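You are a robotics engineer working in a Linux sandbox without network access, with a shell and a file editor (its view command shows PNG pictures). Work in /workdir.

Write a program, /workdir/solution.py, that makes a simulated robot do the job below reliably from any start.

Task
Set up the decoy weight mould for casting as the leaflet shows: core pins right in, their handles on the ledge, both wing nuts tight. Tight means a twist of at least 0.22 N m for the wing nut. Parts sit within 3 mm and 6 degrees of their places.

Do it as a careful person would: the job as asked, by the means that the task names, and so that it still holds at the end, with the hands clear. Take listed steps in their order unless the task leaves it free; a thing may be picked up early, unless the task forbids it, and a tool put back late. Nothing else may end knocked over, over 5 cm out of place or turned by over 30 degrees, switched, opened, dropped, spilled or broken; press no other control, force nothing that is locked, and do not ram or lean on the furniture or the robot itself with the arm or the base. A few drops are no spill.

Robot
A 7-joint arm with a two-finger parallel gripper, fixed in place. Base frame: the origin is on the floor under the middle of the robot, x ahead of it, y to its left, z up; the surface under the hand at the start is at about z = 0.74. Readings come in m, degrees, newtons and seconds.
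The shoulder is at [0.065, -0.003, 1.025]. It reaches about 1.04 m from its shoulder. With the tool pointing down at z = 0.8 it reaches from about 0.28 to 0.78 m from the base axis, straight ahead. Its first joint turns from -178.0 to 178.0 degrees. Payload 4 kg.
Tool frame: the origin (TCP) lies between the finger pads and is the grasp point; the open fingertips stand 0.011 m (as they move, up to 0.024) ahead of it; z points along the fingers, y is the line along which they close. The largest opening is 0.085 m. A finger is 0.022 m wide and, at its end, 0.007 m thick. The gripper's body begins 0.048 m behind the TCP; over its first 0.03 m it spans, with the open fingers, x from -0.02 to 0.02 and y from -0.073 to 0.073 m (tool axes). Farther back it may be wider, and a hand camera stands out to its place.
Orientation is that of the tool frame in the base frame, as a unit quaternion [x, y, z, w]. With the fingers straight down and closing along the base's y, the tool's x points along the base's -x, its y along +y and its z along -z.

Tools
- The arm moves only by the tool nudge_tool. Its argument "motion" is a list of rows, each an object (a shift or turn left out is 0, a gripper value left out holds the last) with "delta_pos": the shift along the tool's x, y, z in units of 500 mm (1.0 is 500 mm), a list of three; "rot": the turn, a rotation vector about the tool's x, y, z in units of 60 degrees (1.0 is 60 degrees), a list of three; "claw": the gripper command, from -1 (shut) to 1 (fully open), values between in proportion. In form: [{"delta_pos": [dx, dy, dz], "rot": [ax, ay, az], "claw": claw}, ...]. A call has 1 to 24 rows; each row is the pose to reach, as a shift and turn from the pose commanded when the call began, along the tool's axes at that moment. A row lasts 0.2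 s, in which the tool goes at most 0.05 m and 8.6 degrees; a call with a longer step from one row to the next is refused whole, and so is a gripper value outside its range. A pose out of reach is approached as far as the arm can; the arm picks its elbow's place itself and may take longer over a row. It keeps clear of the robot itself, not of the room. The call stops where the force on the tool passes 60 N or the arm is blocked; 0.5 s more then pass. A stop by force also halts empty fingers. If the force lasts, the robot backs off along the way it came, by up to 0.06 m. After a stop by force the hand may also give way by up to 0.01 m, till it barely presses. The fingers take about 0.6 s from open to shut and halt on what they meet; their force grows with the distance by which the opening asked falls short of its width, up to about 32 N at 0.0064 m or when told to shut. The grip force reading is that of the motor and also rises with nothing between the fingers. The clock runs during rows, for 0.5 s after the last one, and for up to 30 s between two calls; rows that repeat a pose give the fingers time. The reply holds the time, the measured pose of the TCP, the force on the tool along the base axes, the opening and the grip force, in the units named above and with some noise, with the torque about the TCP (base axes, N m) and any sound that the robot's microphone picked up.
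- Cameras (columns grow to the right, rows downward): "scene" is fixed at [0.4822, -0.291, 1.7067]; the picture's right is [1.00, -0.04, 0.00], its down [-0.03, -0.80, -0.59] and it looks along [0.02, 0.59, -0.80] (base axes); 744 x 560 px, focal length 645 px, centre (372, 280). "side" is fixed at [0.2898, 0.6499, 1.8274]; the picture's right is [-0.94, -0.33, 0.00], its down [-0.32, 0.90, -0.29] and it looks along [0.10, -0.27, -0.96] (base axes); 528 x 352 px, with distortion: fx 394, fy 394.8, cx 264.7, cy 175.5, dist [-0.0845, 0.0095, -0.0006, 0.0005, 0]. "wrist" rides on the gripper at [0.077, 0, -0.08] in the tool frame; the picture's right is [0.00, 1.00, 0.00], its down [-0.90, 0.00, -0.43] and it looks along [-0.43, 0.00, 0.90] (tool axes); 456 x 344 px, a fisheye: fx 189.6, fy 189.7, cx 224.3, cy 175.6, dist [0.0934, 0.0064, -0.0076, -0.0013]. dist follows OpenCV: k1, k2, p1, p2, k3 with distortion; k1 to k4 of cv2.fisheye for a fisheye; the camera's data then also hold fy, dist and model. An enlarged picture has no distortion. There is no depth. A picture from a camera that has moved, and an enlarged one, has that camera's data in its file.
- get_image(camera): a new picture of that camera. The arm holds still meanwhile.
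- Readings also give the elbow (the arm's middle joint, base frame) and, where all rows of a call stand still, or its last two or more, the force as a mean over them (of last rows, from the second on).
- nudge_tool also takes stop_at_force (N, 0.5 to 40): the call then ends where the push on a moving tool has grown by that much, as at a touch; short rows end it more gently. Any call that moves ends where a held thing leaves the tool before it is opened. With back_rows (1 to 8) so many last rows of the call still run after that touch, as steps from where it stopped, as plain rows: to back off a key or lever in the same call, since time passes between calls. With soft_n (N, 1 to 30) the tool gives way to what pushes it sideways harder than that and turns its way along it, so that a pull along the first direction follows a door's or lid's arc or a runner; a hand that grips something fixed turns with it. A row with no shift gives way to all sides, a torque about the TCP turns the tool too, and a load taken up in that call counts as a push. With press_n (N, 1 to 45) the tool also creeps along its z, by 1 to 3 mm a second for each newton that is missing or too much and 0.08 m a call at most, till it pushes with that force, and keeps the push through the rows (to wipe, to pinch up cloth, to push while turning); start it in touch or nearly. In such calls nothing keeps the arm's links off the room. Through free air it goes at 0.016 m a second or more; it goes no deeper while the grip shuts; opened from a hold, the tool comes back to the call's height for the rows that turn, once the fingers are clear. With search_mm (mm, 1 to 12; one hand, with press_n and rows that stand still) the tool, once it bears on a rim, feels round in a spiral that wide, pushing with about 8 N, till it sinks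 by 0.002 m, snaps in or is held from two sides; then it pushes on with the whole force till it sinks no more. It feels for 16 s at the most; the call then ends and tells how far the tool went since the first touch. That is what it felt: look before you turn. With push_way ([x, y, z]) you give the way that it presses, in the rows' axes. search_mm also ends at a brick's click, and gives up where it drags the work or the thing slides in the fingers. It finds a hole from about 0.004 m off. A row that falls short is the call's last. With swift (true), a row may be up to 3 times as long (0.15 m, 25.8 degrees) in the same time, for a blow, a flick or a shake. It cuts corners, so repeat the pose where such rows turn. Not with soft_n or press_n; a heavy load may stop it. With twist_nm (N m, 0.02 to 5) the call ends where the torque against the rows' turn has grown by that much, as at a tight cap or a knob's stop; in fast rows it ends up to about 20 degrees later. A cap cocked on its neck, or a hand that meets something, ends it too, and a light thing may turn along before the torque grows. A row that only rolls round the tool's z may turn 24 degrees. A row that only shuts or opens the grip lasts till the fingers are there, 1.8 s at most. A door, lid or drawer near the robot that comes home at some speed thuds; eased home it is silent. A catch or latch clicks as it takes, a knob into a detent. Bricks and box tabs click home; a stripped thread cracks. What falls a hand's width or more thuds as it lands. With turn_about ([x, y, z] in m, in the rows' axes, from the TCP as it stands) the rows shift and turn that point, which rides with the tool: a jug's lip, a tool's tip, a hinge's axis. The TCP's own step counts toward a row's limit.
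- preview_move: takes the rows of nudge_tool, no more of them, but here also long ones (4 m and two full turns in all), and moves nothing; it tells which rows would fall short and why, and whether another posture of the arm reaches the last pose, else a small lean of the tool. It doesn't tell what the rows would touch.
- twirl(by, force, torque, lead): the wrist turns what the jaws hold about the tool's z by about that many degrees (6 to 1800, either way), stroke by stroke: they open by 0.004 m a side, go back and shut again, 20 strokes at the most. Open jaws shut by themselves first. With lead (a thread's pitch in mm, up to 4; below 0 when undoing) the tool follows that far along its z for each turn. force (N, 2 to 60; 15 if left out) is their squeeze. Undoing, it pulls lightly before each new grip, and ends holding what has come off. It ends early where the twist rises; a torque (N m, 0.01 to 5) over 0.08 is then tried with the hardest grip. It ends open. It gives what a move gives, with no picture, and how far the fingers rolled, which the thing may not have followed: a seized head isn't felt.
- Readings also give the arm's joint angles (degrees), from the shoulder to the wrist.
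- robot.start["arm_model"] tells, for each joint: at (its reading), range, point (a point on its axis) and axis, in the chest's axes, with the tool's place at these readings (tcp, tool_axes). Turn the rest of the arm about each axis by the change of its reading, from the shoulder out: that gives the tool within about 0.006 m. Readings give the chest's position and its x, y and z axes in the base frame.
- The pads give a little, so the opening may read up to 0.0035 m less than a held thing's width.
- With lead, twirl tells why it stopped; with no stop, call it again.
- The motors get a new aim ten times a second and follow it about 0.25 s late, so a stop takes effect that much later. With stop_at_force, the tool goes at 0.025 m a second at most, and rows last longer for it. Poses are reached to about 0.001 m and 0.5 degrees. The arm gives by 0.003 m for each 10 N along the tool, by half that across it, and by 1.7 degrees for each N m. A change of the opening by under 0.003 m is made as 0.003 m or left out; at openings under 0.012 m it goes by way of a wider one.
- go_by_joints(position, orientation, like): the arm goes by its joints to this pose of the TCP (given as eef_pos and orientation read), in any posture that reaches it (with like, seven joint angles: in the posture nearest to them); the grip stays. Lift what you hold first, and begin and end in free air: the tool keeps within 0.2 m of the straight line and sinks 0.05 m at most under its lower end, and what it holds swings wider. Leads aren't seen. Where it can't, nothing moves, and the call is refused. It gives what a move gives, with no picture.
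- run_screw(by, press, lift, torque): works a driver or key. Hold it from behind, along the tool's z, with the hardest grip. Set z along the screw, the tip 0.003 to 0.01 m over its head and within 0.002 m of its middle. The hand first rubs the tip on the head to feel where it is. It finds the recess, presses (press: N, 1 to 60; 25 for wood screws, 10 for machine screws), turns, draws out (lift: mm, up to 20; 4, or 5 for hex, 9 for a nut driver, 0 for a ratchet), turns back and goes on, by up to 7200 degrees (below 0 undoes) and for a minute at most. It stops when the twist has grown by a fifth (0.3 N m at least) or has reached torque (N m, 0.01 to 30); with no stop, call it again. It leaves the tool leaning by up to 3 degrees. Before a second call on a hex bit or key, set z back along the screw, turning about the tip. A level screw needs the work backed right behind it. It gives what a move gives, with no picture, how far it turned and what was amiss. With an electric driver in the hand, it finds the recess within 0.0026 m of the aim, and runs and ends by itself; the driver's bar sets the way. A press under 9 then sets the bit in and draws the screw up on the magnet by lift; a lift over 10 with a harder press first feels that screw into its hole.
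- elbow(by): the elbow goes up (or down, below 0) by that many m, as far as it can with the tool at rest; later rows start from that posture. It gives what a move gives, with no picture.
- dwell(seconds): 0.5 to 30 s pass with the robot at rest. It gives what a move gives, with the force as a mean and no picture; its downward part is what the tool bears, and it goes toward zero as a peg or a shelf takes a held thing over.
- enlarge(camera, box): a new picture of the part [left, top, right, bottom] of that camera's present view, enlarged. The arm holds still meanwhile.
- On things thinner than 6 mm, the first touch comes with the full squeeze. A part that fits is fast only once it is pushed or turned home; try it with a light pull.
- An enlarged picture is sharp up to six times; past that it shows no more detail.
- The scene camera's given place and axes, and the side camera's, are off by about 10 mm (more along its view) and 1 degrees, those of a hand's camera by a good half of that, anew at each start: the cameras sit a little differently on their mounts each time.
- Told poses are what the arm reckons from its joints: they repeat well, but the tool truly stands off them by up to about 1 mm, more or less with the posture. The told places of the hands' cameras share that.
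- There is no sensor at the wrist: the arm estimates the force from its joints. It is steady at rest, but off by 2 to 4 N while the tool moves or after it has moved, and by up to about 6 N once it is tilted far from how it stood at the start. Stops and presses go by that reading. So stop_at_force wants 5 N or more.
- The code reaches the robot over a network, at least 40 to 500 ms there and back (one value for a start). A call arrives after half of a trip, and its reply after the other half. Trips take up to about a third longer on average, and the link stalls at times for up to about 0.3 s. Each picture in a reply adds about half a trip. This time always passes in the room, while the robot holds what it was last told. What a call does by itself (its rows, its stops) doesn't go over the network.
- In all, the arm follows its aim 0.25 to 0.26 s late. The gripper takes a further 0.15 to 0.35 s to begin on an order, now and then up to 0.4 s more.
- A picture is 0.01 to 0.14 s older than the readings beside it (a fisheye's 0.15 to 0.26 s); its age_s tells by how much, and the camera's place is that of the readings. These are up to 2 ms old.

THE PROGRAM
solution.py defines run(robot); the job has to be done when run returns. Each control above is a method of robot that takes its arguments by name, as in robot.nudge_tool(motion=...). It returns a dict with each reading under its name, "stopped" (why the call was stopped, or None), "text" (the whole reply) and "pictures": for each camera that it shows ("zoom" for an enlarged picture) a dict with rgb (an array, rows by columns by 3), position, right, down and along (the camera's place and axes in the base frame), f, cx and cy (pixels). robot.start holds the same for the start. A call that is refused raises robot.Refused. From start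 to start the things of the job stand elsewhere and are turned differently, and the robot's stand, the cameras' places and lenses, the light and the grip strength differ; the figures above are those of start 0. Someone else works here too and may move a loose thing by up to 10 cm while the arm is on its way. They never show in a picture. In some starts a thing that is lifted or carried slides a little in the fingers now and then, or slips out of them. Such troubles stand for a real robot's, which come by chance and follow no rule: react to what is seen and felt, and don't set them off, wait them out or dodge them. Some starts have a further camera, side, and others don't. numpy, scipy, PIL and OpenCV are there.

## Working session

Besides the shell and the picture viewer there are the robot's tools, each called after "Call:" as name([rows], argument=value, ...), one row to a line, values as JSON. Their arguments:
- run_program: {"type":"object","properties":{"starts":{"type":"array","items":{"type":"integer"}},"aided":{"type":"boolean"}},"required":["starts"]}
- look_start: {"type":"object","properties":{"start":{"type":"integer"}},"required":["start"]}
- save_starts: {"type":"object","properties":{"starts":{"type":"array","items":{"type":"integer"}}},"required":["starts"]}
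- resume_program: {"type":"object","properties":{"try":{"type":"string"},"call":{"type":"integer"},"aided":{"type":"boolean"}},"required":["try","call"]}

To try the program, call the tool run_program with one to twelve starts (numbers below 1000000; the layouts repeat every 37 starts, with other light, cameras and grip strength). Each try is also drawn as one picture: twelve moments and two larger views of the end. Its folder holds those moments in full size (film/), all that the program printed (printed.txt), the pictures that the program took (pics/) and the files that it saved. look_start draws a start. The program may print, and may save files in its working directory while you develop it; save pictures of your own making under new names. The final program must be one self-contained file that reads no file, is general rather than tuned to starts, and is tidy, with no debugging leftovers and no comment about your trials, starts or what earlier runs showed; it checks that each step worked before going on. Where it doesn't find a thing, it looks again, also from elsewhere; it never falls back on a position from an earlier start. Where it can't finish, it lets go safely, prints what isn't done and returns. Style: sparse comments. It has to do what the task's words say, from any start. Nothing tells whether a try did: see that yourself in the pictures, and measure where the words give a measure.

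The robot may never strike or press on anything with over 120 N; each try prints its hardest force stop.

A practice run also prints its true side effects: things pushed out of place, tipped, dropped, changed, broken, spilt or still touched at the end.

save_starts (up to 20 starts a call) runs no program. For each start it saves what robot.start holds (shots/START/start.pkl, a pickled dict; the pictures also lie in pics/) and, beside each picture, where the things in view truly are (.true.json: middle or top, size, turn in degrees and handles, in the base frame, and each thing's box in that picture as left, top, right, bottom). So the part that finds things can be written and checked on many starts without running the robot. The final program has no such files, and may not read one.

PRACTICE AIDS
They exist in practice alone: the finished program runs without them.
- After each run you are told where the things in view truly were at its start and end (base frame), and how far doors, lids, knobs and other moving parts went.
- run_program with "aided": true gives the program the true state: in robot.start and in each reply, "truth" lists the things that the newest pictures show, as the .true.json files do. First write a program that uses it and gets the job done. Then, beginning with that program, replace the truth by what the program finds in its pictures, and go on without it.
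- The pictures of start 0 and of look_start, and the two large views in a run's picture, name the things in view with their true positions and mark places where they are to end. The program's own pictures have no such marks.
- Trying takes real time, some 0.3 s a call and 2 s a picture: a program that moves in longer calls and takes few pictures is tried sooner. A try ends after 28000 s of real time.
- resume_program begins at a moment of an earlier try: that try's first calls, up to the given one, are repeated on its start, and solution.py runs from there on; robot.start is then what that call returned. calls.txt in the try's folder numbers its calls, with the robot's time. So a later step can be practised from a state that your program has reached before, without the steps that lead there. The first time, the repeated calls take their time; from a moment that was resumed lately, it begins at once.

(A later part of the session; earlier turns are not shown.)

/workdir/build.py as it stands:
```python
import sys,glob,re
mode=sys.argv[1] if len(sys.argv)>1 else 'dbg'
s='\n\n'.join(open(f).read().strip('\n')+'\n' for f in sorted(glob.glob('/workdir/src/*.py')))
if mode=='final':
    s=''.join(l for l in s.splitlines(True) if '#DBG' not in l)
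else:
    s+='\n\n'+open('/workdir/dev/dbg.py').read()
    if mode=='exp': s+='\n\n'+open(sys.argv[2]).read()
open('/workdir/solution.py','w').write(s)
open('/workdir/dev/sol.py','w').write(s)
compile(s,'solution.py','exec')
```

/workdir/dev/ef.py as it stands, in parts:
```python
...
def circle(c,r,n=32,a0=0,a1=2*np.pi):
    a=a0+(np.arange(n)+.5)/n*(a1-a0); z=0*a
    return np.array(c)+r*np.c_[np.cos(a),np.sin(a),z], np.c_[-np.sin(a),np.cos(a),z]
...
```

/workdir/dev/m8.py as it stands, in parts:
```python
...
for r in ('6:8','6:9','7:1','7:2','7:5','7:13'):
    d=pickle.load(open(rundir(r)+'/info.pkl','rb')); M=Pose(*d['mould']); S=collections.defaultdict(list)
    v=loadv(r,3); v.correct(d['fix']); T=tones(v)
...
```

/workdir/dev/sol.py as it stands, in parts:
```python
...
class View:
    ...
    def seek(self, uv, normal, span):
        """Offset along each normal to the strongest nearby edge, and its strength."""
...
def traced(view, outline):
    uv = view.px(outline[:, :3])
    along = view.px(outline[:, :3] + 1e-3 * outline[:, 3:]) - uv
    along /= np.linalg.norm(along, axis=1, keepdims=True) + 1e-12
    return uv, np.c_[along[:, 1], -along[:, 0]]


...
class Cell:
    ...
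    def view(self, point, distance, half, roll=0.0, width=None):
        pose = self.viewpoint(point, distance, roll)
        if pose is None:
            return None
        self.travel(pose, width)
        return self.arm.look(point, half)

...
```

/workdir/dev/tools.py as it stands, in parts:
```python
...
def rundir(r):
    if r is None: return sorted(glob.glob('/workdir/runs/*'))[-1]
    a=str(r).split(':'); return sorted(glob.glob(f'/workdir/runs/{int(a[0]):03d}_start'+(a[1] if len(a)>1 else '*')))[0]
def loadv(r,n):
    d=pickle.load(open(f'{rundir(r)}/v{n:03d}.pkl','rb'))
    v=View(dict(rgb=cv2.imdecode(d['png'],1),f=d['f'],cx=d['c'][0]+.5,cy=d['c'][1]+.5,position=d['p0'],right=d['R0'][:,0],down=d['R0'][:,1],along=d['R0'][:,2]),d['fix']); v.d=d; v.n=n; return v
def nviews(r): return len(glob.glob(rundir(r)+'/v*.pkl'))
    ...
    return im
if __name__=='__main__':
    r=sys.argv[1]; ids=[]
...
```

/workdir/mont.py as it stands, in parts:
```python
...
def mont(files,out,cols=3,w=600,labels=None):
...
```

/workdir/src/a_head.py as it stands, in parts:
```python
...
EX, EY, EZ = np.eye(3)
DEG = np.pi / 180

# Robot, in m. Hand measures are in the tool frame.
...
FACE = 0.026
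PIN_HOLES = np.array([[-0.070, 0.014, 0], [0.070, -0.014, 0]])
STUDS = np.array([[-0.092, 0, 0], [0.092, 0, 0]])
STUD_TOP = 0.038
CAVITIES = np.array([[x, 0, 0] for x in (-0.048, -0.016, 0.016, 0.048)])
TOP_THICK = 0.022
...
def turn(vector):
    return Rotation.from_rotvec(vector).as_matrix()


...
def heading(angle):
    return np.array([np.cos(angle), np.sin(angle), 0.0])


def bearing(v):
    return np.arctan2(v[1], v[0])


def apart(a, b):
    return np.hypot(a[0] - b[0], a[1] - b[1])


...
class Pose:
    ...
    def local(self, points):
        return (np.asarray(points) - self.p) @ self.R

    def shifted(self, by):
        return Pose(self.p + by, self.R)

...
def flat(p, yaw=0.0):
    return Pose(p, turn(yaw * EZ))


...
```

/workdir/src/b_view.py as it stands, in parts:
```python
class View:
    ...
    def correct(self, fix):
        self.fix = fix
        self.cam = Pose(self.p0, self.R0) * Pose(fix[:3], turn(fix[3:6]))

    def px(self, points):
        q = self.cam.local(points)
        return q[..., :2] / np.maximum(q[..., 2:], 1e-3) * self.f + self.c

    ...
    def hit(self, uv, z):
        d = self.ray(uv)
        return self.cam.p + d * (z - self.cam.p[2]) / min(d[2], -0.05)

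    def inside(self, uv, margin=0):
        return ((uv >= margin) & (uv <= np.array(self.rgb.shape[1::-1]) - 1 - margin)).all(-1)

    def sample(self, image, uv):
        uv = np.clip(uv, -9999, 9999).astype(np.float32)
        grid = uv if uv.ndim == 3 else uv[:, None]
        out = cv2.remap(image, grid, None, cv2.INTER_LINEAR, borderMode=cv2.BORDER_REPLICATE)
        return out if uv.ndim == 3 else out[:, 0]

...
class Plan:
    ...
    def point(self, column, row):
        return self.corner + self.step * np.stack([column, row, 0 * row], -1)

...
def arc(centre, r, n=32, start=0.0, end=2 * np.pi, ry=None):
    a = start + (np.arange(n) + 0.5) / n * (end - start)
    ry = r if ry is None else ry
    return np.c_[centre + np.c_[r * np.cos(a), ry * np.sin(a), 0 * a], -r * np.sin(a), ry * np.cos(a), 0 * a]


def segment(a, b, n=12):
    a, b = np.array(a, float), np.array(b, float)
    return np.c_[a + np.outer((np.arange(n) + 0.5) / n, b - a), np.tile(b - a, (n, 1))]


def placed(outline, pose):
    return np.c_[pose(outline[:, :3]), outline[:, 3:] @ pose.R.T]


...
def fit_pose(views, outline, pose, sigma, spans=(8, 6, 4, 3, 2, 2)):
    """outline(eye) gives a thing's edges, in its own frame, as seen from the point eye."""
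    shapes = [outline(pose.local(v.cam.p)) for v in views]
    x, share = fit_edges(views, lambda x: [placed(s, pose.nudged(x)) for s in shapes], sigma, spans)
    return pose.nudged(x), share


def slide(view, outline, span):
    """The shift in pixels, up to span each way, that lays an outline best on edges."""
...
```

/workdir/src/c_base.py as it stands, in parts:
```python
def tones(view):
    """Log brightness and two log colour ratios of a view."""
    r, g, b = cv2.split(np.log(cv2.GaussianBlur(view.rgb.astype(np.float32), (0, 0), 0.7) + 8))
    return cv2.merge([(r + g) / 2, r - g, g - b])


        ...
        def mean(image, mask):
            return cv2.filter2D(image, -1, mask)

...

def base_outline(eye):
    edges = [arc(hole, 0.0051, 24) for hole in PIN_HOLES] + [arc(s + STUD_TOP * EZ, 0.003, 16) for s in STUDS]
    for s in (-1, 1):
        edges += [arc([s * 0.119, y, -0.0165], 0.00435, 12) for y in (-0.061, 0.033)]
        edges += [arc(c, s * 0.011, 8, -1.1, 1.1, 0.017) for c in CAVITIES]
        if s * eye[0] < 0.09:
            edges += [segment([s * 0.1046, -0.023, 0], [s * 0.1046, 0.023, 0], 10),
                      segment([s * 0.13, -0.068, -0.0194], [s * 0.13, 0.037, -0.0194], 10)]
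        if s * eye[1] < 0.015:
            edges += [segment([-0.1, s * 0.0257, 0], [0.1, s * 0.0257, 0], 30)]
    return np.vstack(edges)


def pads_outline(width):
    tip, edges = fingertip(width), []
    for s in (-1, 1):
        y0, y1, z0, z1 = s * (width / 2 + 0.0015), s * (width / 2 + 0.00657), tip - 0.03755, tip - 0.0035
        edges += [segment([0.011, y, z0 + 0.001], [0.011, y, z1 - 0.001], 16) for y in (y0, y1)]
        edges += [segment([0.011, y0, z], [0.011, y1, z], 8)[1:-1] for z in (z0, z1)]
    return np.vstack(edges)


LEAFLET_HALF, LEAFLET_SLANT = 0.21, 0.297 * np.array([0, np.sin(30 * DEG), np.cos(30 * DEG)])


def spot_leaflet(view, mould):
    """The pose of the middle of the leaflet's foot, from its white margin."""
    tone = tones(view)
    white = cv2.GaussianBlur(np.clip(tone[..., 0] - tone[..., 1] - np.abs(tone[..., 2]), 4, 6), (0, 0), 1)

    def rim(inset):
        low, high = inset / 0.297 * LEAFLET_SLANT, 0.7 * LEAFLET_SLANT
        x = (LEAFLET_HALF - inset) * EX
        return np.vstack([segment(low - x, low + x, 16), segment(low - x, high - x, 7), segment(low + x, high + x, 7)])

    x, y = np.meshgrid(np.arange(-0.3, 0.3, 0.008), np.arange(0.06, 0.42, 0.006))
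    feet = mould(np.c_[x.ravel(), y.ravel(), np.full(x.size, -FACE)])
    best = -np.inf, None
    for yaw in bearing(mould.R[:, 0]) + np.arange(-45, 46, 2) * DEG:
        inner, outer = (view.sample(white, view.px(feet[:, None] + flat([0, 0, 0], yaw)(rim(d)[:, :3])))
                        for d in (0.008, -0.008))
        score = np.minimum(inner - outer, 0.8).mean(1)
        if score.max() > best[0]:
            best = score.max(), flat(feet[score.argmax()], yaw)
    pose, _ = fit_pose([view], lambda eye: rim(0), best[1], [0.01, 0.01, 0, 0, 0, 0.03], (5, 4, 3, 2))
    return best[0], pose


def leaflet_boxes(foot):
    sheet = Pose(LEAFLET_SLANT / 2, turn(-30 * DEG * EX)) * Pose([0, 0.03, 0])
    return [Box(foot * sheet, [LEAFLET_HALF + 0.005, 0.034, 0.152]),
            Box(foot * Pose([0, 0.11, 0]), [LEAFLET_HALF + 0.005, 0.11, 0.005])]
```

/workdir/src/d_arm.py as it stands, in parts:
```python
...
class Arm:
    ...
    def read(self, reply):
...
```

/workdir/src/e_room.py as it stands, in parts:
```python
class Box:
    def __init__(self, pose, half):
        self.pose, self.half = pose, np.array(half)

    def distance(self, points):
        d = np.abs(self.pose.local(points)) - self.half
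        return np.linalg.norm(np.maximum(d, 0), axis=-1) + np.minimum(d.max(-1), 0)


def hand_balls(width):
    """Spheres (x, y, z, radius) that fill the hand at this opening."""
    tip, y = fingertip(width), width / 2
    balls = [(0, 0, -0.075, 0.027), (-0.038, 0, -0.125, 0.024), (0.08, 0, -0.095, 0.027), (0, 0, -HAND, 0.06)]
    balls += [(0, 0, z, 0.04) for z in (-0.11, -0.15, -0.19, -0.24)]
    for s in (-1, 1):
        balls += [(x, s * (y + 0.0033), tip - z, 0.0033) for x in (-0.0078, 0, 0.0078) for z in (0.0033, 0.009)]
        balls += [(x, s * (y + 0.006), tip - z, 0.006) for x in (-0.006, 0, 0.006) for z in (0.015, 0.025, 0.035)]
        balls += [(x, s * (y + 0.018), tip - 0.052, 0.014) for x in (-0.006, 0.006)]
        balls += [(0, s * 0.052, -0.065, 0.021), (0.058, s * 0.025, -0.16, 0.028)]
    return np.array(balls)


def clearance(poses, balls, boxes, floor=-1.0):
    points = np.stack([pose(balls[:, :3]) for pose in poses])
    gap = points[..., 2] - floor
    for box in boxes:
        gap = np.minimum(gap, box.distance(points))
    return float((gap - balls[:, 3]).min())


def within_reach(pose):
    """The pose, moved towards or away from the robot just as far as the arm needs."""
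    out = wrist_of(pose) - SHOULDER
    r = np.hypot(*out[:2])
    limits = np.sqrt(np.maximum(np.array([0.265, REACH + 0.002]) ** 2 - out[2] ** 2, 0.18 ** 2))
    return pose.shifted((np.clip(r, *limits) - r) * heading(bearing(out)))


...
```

```bash
cd /workdir; python3 - <<'E'
s=open('src/e_room.py').read()
a=s.index('class Box:'); b=s.index('def hand_balls')
s=s[b:]
a=s.index('def clearance'); b=s.index('def within_reach')
s=s[:a]+'''def clearance(poses, balls, solids, floor=-1.0):
    """The least gap, at each pose, between the spheres and the solids or the floor."""
    points = np.stack([pose(balls[:, :3]) for pose in poses])
    gap = points[..., 2] - floor
    for solid in solids:
        gap = np.minimum(gap, solid.distance(points))
    return (gap - balls[:, 3]).min(1)


'''+s[b:]
open('src/e_room.py','w').write(s)

s=open('src/b_view.py').read()
s+='''

def snap(view, outline, pose, sigma, reach):
    """Like fit_pose, for a thing that may be as far as reach (m) from the pose, at the same height."""
    edges = placed(outline(pose.local(view.cam.p)), pose)
    if not len(edges):
        return pose, 0.0
    middle = edges[:, :3].mean(0)
    shift = slide(view, edges, int(reach * view.f / np.linalg.norm(middle - view.cam.p)) + 2)
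    return fit_pose([view], outline, pose.shifted(view.hit(view.px(middle) + shift, middle[2]) - middle), sigma)
'''
open('src/b_view.py','w').write(s)
E
git init -q . 2>/dev/null; printf 'runs/\nshots/\npics/\nstart0/\n*.png\n__pycache__/\n' > .gitignore; git add -A >/dev/null 2>&1; git commit -qm wip 2>&1 | tail -1
cat > src/c_things.py <<'E'
class Solid:
    """A box, or with taper a cone's stump about z, whose radius grows by that much for each m of height."""

    def __init__(self, pose, half, taper=None):
        self.pose, self.half, self.taper = pose, np.array(half), taper

    def at(self, pose):
        return Solid(pose * self.pose, self.half, self.taper)

    def distance(self, points):
        q = self.pose.local(points)
        d = np.abs(q) - self.half
        if self.taper is not None:
            d[..., 0] = np.hypot(q[..., 0], q[..., 1]) - self.half[0] - self.taper * q[..., 2].clip(*self.half[2] * PAIR)
            d[..., 1] = -1
        return np.linalg.norm(np.maximum(d, 0), axis=-1) + np.minimum(d.max(-1), 0)

    def flanks(self, eye, n=8):
        """The two straight edges that a round solid shows to the eye."""
        e = self.pose.local(eye)
        cosine = (self.half[0] + self.taper * e[2]) / max(np.hypot(*e[:2]), 1e-6)
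        if abs(cosine) > 0.9:
            return np.zeros((0, 6))
        ends = [[(self.half[0] + self.taper * z) * heading(bearing(e) + a) + z * EZ for z in self.half[2] * PAIR]
                for a in np.arccos(cosine) * PAIR]
        return placed(np.vstack([segment(a, b, n) for a, b in ends]), self.pose)


def box(x, y, z0, z1, at=(0, 0)):
    return Solid(Pose([*at, (z0 + z1) / 2]), [x, y, (z1 - z0) / 2])


def cone(r0, r1, z0, z1, at=(0, 0)):
    return Solid(Pose([*at, (z0 + z1) / 2]), [(r0 + r1) / 2, (r0 + r1) / 2, (z1 - z0) / 2], (r1 - r0) / (z1 - z0))


def circles(*sizes, n=24):
    return np.vstack([arc(z * EZ, r, n) for r, z in sizes])


def polyline(corners, step):
    return np.vstack([segment(a, b, int(np.linalg.norm(np.subtract(b, a)) / step) + 1)
                      for a, b in zip(corners, corners[1:])])


def frame(x, y, z, step):
    return polyline([[x, y, z], [-x, y, z], [-x, -y, z], [x, -y, z], [x, y, z]], step)


def unhidden(edges, eye, solids):
    """The edges that no solid hides from the eye."""
    way = eye - edges[:, :3]
    way /= np.linalg.norm(way, axis=1, keepdims=True)
    rays = edges[:, None, :3] + way[:, None] * np.geomspace(0.001, 0.07, 22)[:, None]
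    free = np.ones(len(edges), bool)
    for solid in solids:
        free[free] = solid.distance(rays[free]).min(1) > -0.0002
    return edges[free]


def lying(height, tilt=90):
    return Pose(height * EZ, turn(tilt * DEG * EY))


class Thing:
    """A thing on the bench. Its origin lies under its middle as it stands upright.

    rests: the ways that it can lie, each with the angle after which it looks alike, and the marks that it
    then shows as (colour, points). holds: where the fingers take it, its width there, and how far the
    fingertips pass that point.
    """
    name, count, solids, rests, rims = '', 0, [], [], np.zeros((0, 6))
    round, size, height = True, 0.0, 0.0

    def __init__(self, pose, rest=0, score=0.0):
        self.pose, self.rest, self.score = pose, rest, score
        self.done = False

    def shape(self):
        return [solid.at(self.pose) for solid in self.solids]

    def middle(self):
        return self.pose(self.height / 2 * EZ)

    def outline(self, eye):
        flanks = [solid.flanks(eye) for solid in self.solids if solid.taper is not None]
        return unhidden(np.vstack([self.rims] + flanks), eye, self.solids)


class Pin(Thing):
    name, count, size, height = 'guide pin', 2, 0.005, 0.032
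    solids = [cone(0.0049, 0.0049, 0.0012, 0.0308)]
    rims = circles((0.0037, 0.032), (0.0049, 0.0308), (0.0049, 0.0012), (0.0037, 0))
    holds = 0.025 * EZ, 0.0098, 0.006
    rests = [(Pose([0, 0, 0]), 0, [('grey', circles((0.0022, 0.032), n=6)), ('-grey', circles((0.008, 0.032), n=12))]),
             (lying(0.0049), 180, [('grey', segment([-0.0049, 0, 0.003], [-0.0049, 0, 0.029], 10)),
                                   ('-grey', np.vstack([segment([0, 0, z], [0, 0, z + 0.006], 3) for z in (-0.01, 0.036)])),
                                   ('-grey', np.vstack([segment([0, y, 0], [0, y, 0.032], 5) for y in 0.009 * PAIR]))])]


class Core(Thing):
    name, count, size, height, round = 'core pin', 4, 0.02, 0.016, False
    solids = [box(0.008, 0.018, 0.002, 0.014), box(0.006, 0.016, 0, 0.016),
              cone(0.0025, 0.0025, 0.018, 0.073).at(Pose(0.008 * EZ, turn(-90 * DEG * EX)))]
    rims = np.vstack([frame(0.006, 0.016, 0.016, 0.003), frame(0.008, 0.018, 0.014, 0.003), frame(0.008, 0.018, 0.002, 0.003)])
    holds = 0.008 * EZ, 0.016, 0.005
    rests = [(Pose([0, 0, 0]), 360, [('red', frame(0.005, 0.015, 0.015, 0.005)), ('-red', frame(0.013, 0.023, 0.01, 0.008)),
                                     ('steel', segment([0, 0.024, 0.009], [0, 0.068, 0.009]))])]


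class Top(Thing):
    name, count, size, height, round = 'mould top', 1, 0.06, TOP_THICK, False
    solids = [box(0.105, 0.026, 0, TOP_THICK)]
    rims = np.vstack([frame(0.1046, 0.0257, TOP_THICK, 0.006)]
                     + [arc(hole + TOP_THICK * EZ, r, 20) for holes, r in
                        ((PIN_HOLES, 0.0053), (STUDS, 0.0047), (CAVITIES, 0.0062)) for hole in holes])
    holds = 0.017 * EZ, 0.052, 0.006
    rests = [(Pose([0, 0, 0]), 180, [('grey', frame(0.098, 0.02, TOP_THICK, 0.02)),
                                     ('-grey', frame(0.118, 0.039, TOP_THICK / 2, 0.02))])]


class Collar(Thing):
    name, count, size, height = 'brass collar', 2, 0.011, 0.008
    solids = [cone(0.011, 0.011, 0.0004, 0.0076)]
    rims = circles((0.0052, 0.008), (0.0108, 0.0078), (0.011, 0.0004), n=32)
    holds = 0.004 * EZ, 0.022, 0.003
    rests = [(Pose([0, 0, 0]), 0, [('brass', circles((0.0082, 0.008), n=12)), ('-brass', circles((0.016, 0.005), n=12))])]


class Nut(Thing):
    name, count, size, height, round = 'wing nut', 2, 0.018, 0.02, False
    solids = [cone(0.0085, 0.007, 0, 0.012), box(0.0155, 0.002, 0.006, 0.0115)] + [
        box(0.003, 0.001, 0.013, 0.019, (x, 0)) for x in 0.0165 * PAIR]
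    wing = [(0.008, 0.0037), (0.0155, 0.0065), (0.0196, 0.014), (0.0183, 0.0193), (0.014, 0.02), (0.0075, 0.0123)]
    rims = circles((0.007, 0.012), (0.00425, 0.012), (0.0085, 0))
    holds = 0.006 * EZ, 0.016, 0.0045
    rests = [(Pose([0, 0, 0]), 180, [('steel', circles((0.0056, 0.012), n=10)), ('-steel', circles((0.0015, 0.012), n=3)),
                                     ('-steel', np.vstack([arc(0.012 * EZ, 0.012, 4, a, a + 2) for a in (0.57, 3.71)])),
                                     ('steel', np.array([[x, 0, 0.0197] for x in (-0.017, -0.015, 0.015, 0.017)]))])]

    def outline(self, eye):
        wings = [polyline([[s * r, y, z] for r, z in self.wing[first:]], 0.002) for s in PAIR
                 for y, first in ((np.sign(eye[1]) * 0.0019, 0), (-np.sign(eye[1]) * 0.0017, 2))]
        return np.vstack([Thing.outline(self, eye), unhidden(np.vstack(wings), eye, self.solids[:1])])


class Cup(Thing):
    name, count, size, height = 'pouring cup', 4, 0.013, 0.03
    solids = [cone(0.0058, 0.0058, 0, 0.008), cone(0.011, 0.0131, 0.008, 0.03)]
    rims = circles((0.0131, 0.03), (0.0111, 0.03), (0.011, 0.008), (0.0058, 0), n=32)
    holds = 0.024 * EZ, 0.0255, 0.007
    rests = [(Pose([0, 0, 0]), 0, [('copper', circles((0.004, 0.03), (0.0085, 0.03), (0.012, 0.03), n=8)),
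                                   ('-copper', circles((0.02, 0.024), n=12))]),
             (lying(0.0103, 84.5), 360, [('copper', np.array([[0, y, z] for y in (-0.008, 0, 0.008) for z in (0.011, 0.019, 0.027)])),
                                         ('copper', segment([0, -0.005, 0.002], [0, 0.005, 0.002], 3)),
                                         ('-copper', np.array([[0, y, z] for y in 0.012 * PAIR for z in (0, 0.002)])),
                                         ('-copper', np.vstack([segment([0, y, 0.01], [0, y, 0.03], 3) for y in 0.017 * PAIR]))])]


class Block(Thing):
    name, count, size, height, round = 'pin block', 1, 0.06, 0.013, False
    solids = [box(0.1, 0.0425, 0, 0.013)]
    rims = frame(0.1, 0.0425, 0.013, 0.006)
    rests = [(Pose([0, 0, 0]), 180, [('pale', frame(0.093, 0.036, 0.013, 0.02)), ('-pale', frame(0.11, 0.052, 0.008, 0.02))])]


class Base(Thing):
    """The mould's lower half; its origin is the middle of its face."""
    solids = [box(0.13, 0.0565, -FACE, -0.018, (0, -0.0155)), box(0.105, 0.026, -0.018, 0),
              box(0.066, 0.0195, -0.018, -0.008, (0, -0.0465))] + [cone(0.004, 0.004, 0, STUD_TOP, s[:2]) for s in STUDS]
    rims = np.vstack([arc(hole, 0.0051, 24) for hole in PIN_HOLES] + [arc(s + STUD_TOP * EZ, 0.003, 16) for s in STUDS]
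                     + [arc([x, y, -0.0165], 0.00435, 12) for x in 0.119 * PAIR for y in (-0.061, 0.033)]
                     + [arc(c, r, 8, -1.1, 1.1, 0.017) for c in CAVITIES for r in 0.011 * PAIR])

    def outline(self, eye):
        edges = [self.rims]
        for s in PAIR:
            if s * eye[0] < 0.09:
                edges += [segment([s * 0.1046, -0.023, 0], [s * 0.1046, 0.023, 0], 10),
                          segment([s * 0.13, -0.068, -0.0194], [s * 0.13, 0.037, -0.0194], 10)]
            if s * eye[1] < 0.015:
                edges += [segment([-0.1, s * 0.0257, 0], [0.1, s * 0.0257, 0], 30)]
        return np.vstack(edges)


class Leaflet(Thing):
    """Its origin is the middle of its foot."""
    half, slant = 0.21, 0.297 * np.array([0, np.sin(30 * DEG), np.cos(30 * DEG)])
    solids = [Solid(Pose(slant / 2, turn(-30 * DEG * EX)) * Pose([0, 0.03, 0]), [0.215, 0.034, 0.152]),
              box(0.215, 0.11, -0.005, 0.005, (0, 0.11))]


KINDS = Top, Block, Core, Cup, Collar, Nut, Pin
E
python3 - <<'E'
s=open('/workdir/src/a_head.py').read()
s=s.replace("DEG = np.pi / 180\n","PAIR = np.array([-1.0, 1.0])\nDEG = np.pi / 180\n")
open('/workdir/src/a_head.py','w').write(s)
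s=open('/workdir/src/c_base.py').read()
a=s.index('def base_outline'); b=s.index('def pads_outline')
s=s[:a]+s[b:]
a=s.index('LEAFLET_HALF, LEAFLET_SLANT'); b=s.index('def spot_leaflet')
s=s[:a]+s[b:]
s=s[:s.index('def leaflet_boxes')]
s=s.replace('LEAFLET_SLANT','Leaflet.slant').replace('LEAFLET_HALF','Leaflet.half')
s=s.rstrip()+'''


def colours(view, grey):
    """How much each pixel has of each colour, from 0 to 1. grey is the tone of bare metal."""
    light, red, yellow = cv2.split(tones(view) - grey)
    wood = (np.abs(red - 0.27) < 0.08) & (np.abs(yellow - 0.44) < 0.1)
    light -= np.percentile(light[wood], 40) if wood.sum() > 100 else np.median(light)

    def over(value, limit, width):
        return np.clip((value - limit) / width + 0.5, 0, 1)

    tint = np.abs(red) + np.abs(yellow)
    maps = {'grey': over(-tint, -0.22, 0.2) * over(light, -1.3, 0.3),
            'steel': over(-tint, -0.42, 0.25) * over(light, -0.7, 0.3),
            'red': over(red, 0.62, 0.2) * over(0.55 * red - yellow, 0, 0.2),
            'copper': over(red, 0.43, 0.12) * over(yellow - 0.5 * red, 0, 0.2),
            'brass': over(yellow + 0.6 * np.clip(light, -0.4, 0.5) - red, 0.42, 0.16) * over(-red, -0.4, 0.1),
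            'pale': over(0.3 * light - red, -0.18, 0.08) * over(yellow, 0.22, 0.1) * over(-yellow, -0.55, 0.1)}
    return {**maps, **{'-' + name: 1 - image for name, image in maps.items()}}


def marked(view, maps, marks, pose, shifts, least=0.45):
    """The shifts of the pose at which the marks have their colours, and how well they do."""
    worst, total = np.ones(len(shifts)), np.zeros(len(shifts))
    for colour, points in marks:
        if not len(shifts):
            break
        uv = view.px(shifts[:, None] + pose(points[:, :3]))
        seen = view.inside(uv)
        share = (view.sample(maps[colour], uv) * seen).sum(1) / np.maximum(seen.sum(1), 0.6 * len(points))
        good = share >= least
        shifts, worst, total = shifts[good], np.minimum(worst, share)[good], (total + share)[good]
    return shifts, (worst + total / len(marks)) / 2


def spot(view, maps, kind, level, middle, half):
    """Things of a kind that seem to lie at that level, the likeliest first."""
    step = 0.004 if kind.size > 0.05 else 0.0012
    x, y = np.meshgrid(*[np.arange(-half, half, step)] * 2)
    grid = np.c_[x.ravel() + middle[0], y.ravel() + middle[1], np.full(x.size, level)]
    found = []
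    for index, (rest, period, marks) in enumerate(kind.rests):
        colour, points = marks[0]
        centre = rest(points[:, :3].mean(0))
        uv = view.px(grid + centre[2] * EZ)
        blur = int(np.clip(0.006 * view.f / np.linalg.norm(view.cam.p - middle), 3, 40))
        near = np.concatenate([view.sample(cv2.blur(maps[colour], (2 * blur, 2 * blur)), part)
                               for part in np.array_split(uv, len(uv) // 30000 + 1)])
        places = grid[(near > 0.15) & view.inside(uv, 4)]
        places = places[::len(places) // 8000 + 1]
        for yaw in np.arange(0, max(period, 1), 4 if kind in (Top, Block, Core) else 12) * DEG:
            pose = flat([0, 0, 0], yaw) * rest.shifted(-centre * [1, 1, 0])
            shifts, scores = marked(view, maps, marks, pose, places)
            found += [kind(pose.shifted(shifts[i]), index, scores[i]) for i in np.argsort(-scores)[:150]]
    things = []
    for thing in sorted(found, key=lambda t: -t.score):
        if all(apart(thing.middle(), other.middle()) > max(1.3 * kind.size, 0.017) for other in things):
            things.append(thing)
    return things[:12]
'''
open('/workdir/src/d_spot.py','w').write(s)
import os; os.remove('/workdir/src/c_base.py'); os.rename('/workdir/src/d_arm.py','/workdir/src/e_arm.py'); os.rename('/workdir/src/e_room.py','/workdir/src/f_room.py')
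E
python3 build.py
cat > dev/t_spot.py <<'E'
from tools import *
import collections,time
def greyof(r):
    d=pickle.load(open(rundir(r)+'/info.pkl','rb')); M=Pose(*d['mould'])
    v=loadv(r,3); v.correct(d['fix']); T=tones(v)
    return d,M,np.median(v.sample(T,v.px(M(np.vstack([segment([-.1,y,0],[.1,y,0],20)[:,:3] for y in (-.021,.021)])))),0)
if __name__=='__main__':
  G=collections.defaultdict(list); B=collections.defaultdict(list); miss=[]
  for r in sys.argv[1:]:
    d,M,g=greyof(r); known=[Base(M),Leaflet(M*Pose(*d['leaflet']))]
    for i in range(6,nviews(r)+1):
        v=loadv(r,i)
        if v.d['half']<.05: continue
        t0=time.time(); maps=colours(v,g); seen=list(known)
        for kind in KINDS:
            hits=set()
            for t in spot(v,maps,kind,M.p[2]-FACE,v.d['point'],v.d['half']*1.4):
                m=t.middle(); ray=m+np.linspace(0,1,60)[:,None]*(v.cam.p-m)
                if any(s.distance(ray).min()<.004 for o in seen if not isinstance(o,Block) for s in o.shape()): continue
                t.pose,share=fit_pose([v],t.outline,t.pose,[.002,.002,0,0,0,0.06*(not t.round or t.rest)],(6,4,3,2,2))
                m=t.middle()
                if kind is Core: m=t.pose([0,.0275,.008])
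                near=[(apart(m,u['centre']),j,u) for j,u in enumerate(d['truth']) if u['name']==kind.name]
                e,j,u=min(near) if near else (1,0,0)
                ok=e<.006 and bool(u['tilt'])==bool(t.rest)
                if kind is Block and not near: ok=True
                if ok: hits.add(j); seen.append(t)
                (G if ok else B)[kind.name,t.rest].append((round(t.score,2),round(share,2),r,i,round(e*1e3,1),tuple(v.px(m).astype(int).tolist())))
            for j,u in enumerate(d['truth']):
                if u['name']==kind.name and j not in hits and v.inside(v.px(np.array(u['centre'])),40): miss.append((u['name'],r,i,v.px(np.array(u['centre'])).astype(int).tolist()))
    print(r,time.time()-t0)
  f=lambda a:' '.join('%.2f/%.2f@%s/%d(%g)'%x[:5]+str(x[5]).replace(' ','') for x in a)
  for k in sorted(set(G)|set(B)):
    print(k,len(G[k]),len(B[k]),'err',np.percentile([x[4] for x in G[k]] or [0],[50,95]).round(1)); print('   good',f(sorted(G[k],key=lambda x:x[0]+x[1])[:4])); print('   bad ',f(sorted(B[k],key=lambda x:-x[0]-x[1])[:4]))
  print(miss)
E
cd dev; time python3 t_spot.py 6:8 6:9 7:1 7:2 7:5 7:13
```

```text
bash: line 80: git: command not found
6:8 0.5424103736877441
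6:9 0.5748255252838135
7:1 0.529388427734375
7:2 0.47934937477111816
7:5 0.6787731647491455
7:13 0.5706057548522949
('brass collar', 0) 39 41 err [1.3 2. ]
   good 0.55/0.28@7:1/11(4.9)(447,17) 1.00/0.34@6:8/22(0.8)(228,246) 1.00/0.51@6:8/20(1.8)(63,175) 1.00/0.53@7:13/19(1)(161,81)
   bad  0.73/0.29@6:9/9(402.5)(381,446) 0.60/0.34@6:8/14(368)(415,326) 0.72/0.22@7:5/14(402.7)(448,293) 0.72/0.16@6:8/14(384.3)(438,333)
('core pin', 0) 52 1 err [1.2 2.2]
   good 0.62/0.47@6:8/7(4.6)(4,226) 0.82/0.29@7:2/19(2)(207,443) 1.00/0.27@7:1/25(1.3)(302,52) 0.86/0.58@7:5/8(1.8)(409,414)
   bad  0.61/0.06@7:1/25(73.7)(16,409)
('guide pin', 0) 33 192 err [1.2 2.6]
   good 1.00/0.41@7:13/9(2.4)(431,433) 1.00/0.45@7:1/10(1.2)(65,203) 1.00/0.45@7:13/17(0.5)(227,244) 1.00/0.46@6:9/10(1.3)(113,264)
   bad  0.86/0.45@7:2/6(294.7)(199,387) 0.90/0.36@7:2/7(260.1)(270,384) 0.98/0.25@6:9/22(318.6)(410,432) 0.73/0.48@7:1/10(161.1)(317,408)
('guide pin', 1) 0 306 err [0. 0.]
   good 
   bad  1.00/0.47@6:9/7(282.3)(33,331) 1.00/0.44@7:2/10(80.7)(79,433) 0.77/0.57@7:5/7(215.4)(261,387) 1.00/0.29@7:5/9(251.5)(45,445)
('mould top', 0) 12 110 err [1.2 3.3]
   good 0.80/0.29@7:2/12(0.4)(351,39) 1.00/0.09@7:13/15(4.4)(169,308) 1.00/0.36@7:1/15(2.4)(135,397) 1.00/0.74@7:13/26(0.8)(228,258)
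   bad  1.00/0.16@6:8/15(8.5)(119,297) 1.00/0.16@7:2/15(9.1)(59,275) 0.83/0.19@7:2/18(672.5)(433,283) 0.83/0.17@7:2/12(86.3)(421,172)
('pin block', 0) 36 22 err [1000. 1000.]
   good 0.48/0.00@6:9/10(1000)(69,68) 0.51/0.00@7:13/10(1000)(51,235) 0.53/0.02@7:13/16(1000)(410,82) 0.53/0.03@6:9/17(1000)(412,56)
   bad  0.90/0.60@7:1/9(8.7)(401,395) 0.83/0.67@7:1/10(82.6)(29,281) 0.83/0.60@7:5/10(83.9)(39,273) 0.75/0.67@7:1/16(688.1)(160,14)
('pouring cup', 0) 23 27 err [1.1 3.2]
   good 0.85/0.39@6:9/8(2)(258,85) 0.90/0.34@7:2/19(3.5)(164,61) 0.94/0.35@7:1/17(1.4)(134,416) 0.87/0.43@7:1/8(3.3)(416,388)
   bad  0.83/0.31@7:1/13(13.8)(50,359) 0.90/0.21@6:9/13(16.8)(16,408) 0.78/0.27@7:2/9(10.6)(201,352) 0.83/0.21@6:8/7(8)(348,286)
('pouring cup', 1) 2 63 err [0.4 0.5]
   good 1.00/0.24@6:8/24(0.4)(226,248) 1.00/0.41@6:8/10(0.5)(218,279)
   bad  1.00/0.45@6:9/9(6.6)(150,404) 1.00/0.41@7:1/8(10.1)(423,396) 0.99/0.41@6:9/12(7.6)(21,353) 1.00/0.40@7:2/6(7.5)(139,336)
('wing nut', 0) 40 522 err [1.3 2. ]
   good 0.78/0.51@7:13/12(1.5)(377,449) 1.00/0.49@7:13/21(1.3)(225,245) 0.99/0.51@7:13/13(1.1)(226,190) 1.00/0.50@7:13/14(1)(40,429)
   bad  0.76/0.31@7:2/11(433.1)(45,74) 0.71/0.36@7:2/11(366.6)(245,9) 0.65/0.40@6:9/12(351.1)(4,136) 0.71/0.31@6:9/12(355)(145,29)
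[('pouring cup', '6:8', 6, [171, 274]), ('pouring cup', '6:8', 6, [98, 370]), ('pouring cup', '6:8', 7, [356, 292]), ('mould top', '6:8', 12, [398, 77]), ('mould top', '6:8', 15, [131, 292]), ('pouring cup', '6:8', 23, [225, 247]), ('pouring cup', '6:9', 6, [136, 380]), ('pouring cup', '6:9', 7, [386, 323]), ('pouring cup', '6:9', 9, [152, 399]), ('pouring cup', '6:9', 23, [229, 246]), ('pin block', '7:1', 9, [391, 390]), ('pouring cup', '7:1', 13, [40, 371]), ('pouring cup', '7:1', 25, [231, 249]), ('pouring cup', '7:2', 6, [143, 331]), ('pouring cup', '7:2', 7, [397, 348]), ('pouring cup', '7:2', 9, [201, 364]), ('pouring cup', '7:2', 12, [231, 356]), ('mould top', '7:2', 15, [68, 285]), ('pin block', '7:2', 20, [103, 129]), ('pouring cup', '7:2', 26, [232, 248]), ('pouring cup', '7:5', 10, [156, 386]), ('pin block', '7:5', 18, [386, 227]), ('pouring cup', '7:13', 6, [76, 256]), ('pouring cup', '7:13', 10, [327, 268])]
real	1m8.857s
user	1m31.616s
sys	0m0.866s
```

```bash
cd /workdir; cat > dev/t_show.py <<'E'
from t_spot import *
def painted(v,maps):
    im=np.zeros(v.rgb.shape,np.float32)
    for k,c in dict(steel=(90,90,160),grey=(110,110,40),red=(255,0,0),copper=(0,160,160),brass=(255,255,0),pale=(0,110,0)).items(): im+=maps[k][...,None]*np.array(c)
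    return np.clip(im,0,255).astype(np.uint8)
def show(v,o,im=None,scale=1):
    im=v.rgb.copy() if im is None else im
    uv,n=traced(v,o); off,st=v.seek(uv,n,2)
    for u,a,b in zip(uv,off,st):
        cv2.circle(im,tuple(np.round(u*8).astype(int)),6,(0,255,0) if (abs(a)<1.2 and b>5) else (0,80,255) if b<=5 else (255,0,255),-1,cv2.LINE_AA,3)
    return im
if __name__=='__main__':
    ims=[]
    for a in sys.argv[1:]:
        r,i=a.split('/'); d,M,g=greyof(r); v=loadv(r,int(i)); ims+=[v.rgb,painted(v,colours(v,g))]
    mont.mont(ims,'/workdir/m1.png',6,300)
E
cd dev; python3 t_show.py 6:8/6 6:8/23 6:8/15 6:9/9 7:2/10 7:1/9 7:2/20 7:5/10 6:9/7 6:8/22 7:2/11 7:13/10
cat > t_fit.py <<'E'
from t_show import *
ims=[]
for r,i,kind in (('7:2',19,Pin),('7:2',22,Nut),('7:2',25,Collar),('7:2',26,Cup),('7:2',27,Core),('6:8',24,Cup),('7:1',22,Nut),('7:2',28,Top)):
    d,M,g=greyof(r); v=loadv(r,i); p=v.d['point']
    u=min([u for u in d['truth'] if u['name']==kind.name],key=lambda u:apart(u['centre'],p))
    c=np.array([*u['centre'][:2],M.p[2]-FACE+u['foot_top_z'][0]-.74]); P=flat(c,u['yaw']*DEG)
    if kind is Core:
        P=max([P*flat([0,0,0],a)*Pose([0,-.0275,0]) for a in (0,np.pi)],key=lambda P:v.sample(colours(v,g)['red'],v.px(P([[0,0,.016]])))[0])
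    if u['tilt']: P=flat([.511,.437,M.p[2]-FACE],27*DEG)*lying(.0103,84.5).shifted([-.015,0,0])
    t=kind(P); P,share=snap(v,t.outline,P,[.002,.002,0,0,0,.06],.005); print(kind.name,share)
    im=show(v,placed(t.outline(P.local(v.cam.p)),P))
    h=int(min(228,max(kind.size*2,.1*(kind is Core))*v.f/np.linalg.norm(v.cam.p-P.p)+25)); 
    ims.append(cv2.getRectSubPix(im,(2*h,2*h),tuple(np.round(v.px(p)))))
mont.mont(ims,'/workdir/m2.png',4,420)
E
python3 t_fit.py
```

```text
guide pin 0.7242045216746145
wing nut 0.4159335101092303
brass collar 0.6210526315789474
pouring cup 0.8297372882285815
core pin 0.6770833333333334
pouring cup 0.5407733614482577
wing nut 0.6255077417346014
mould top 0.875
```

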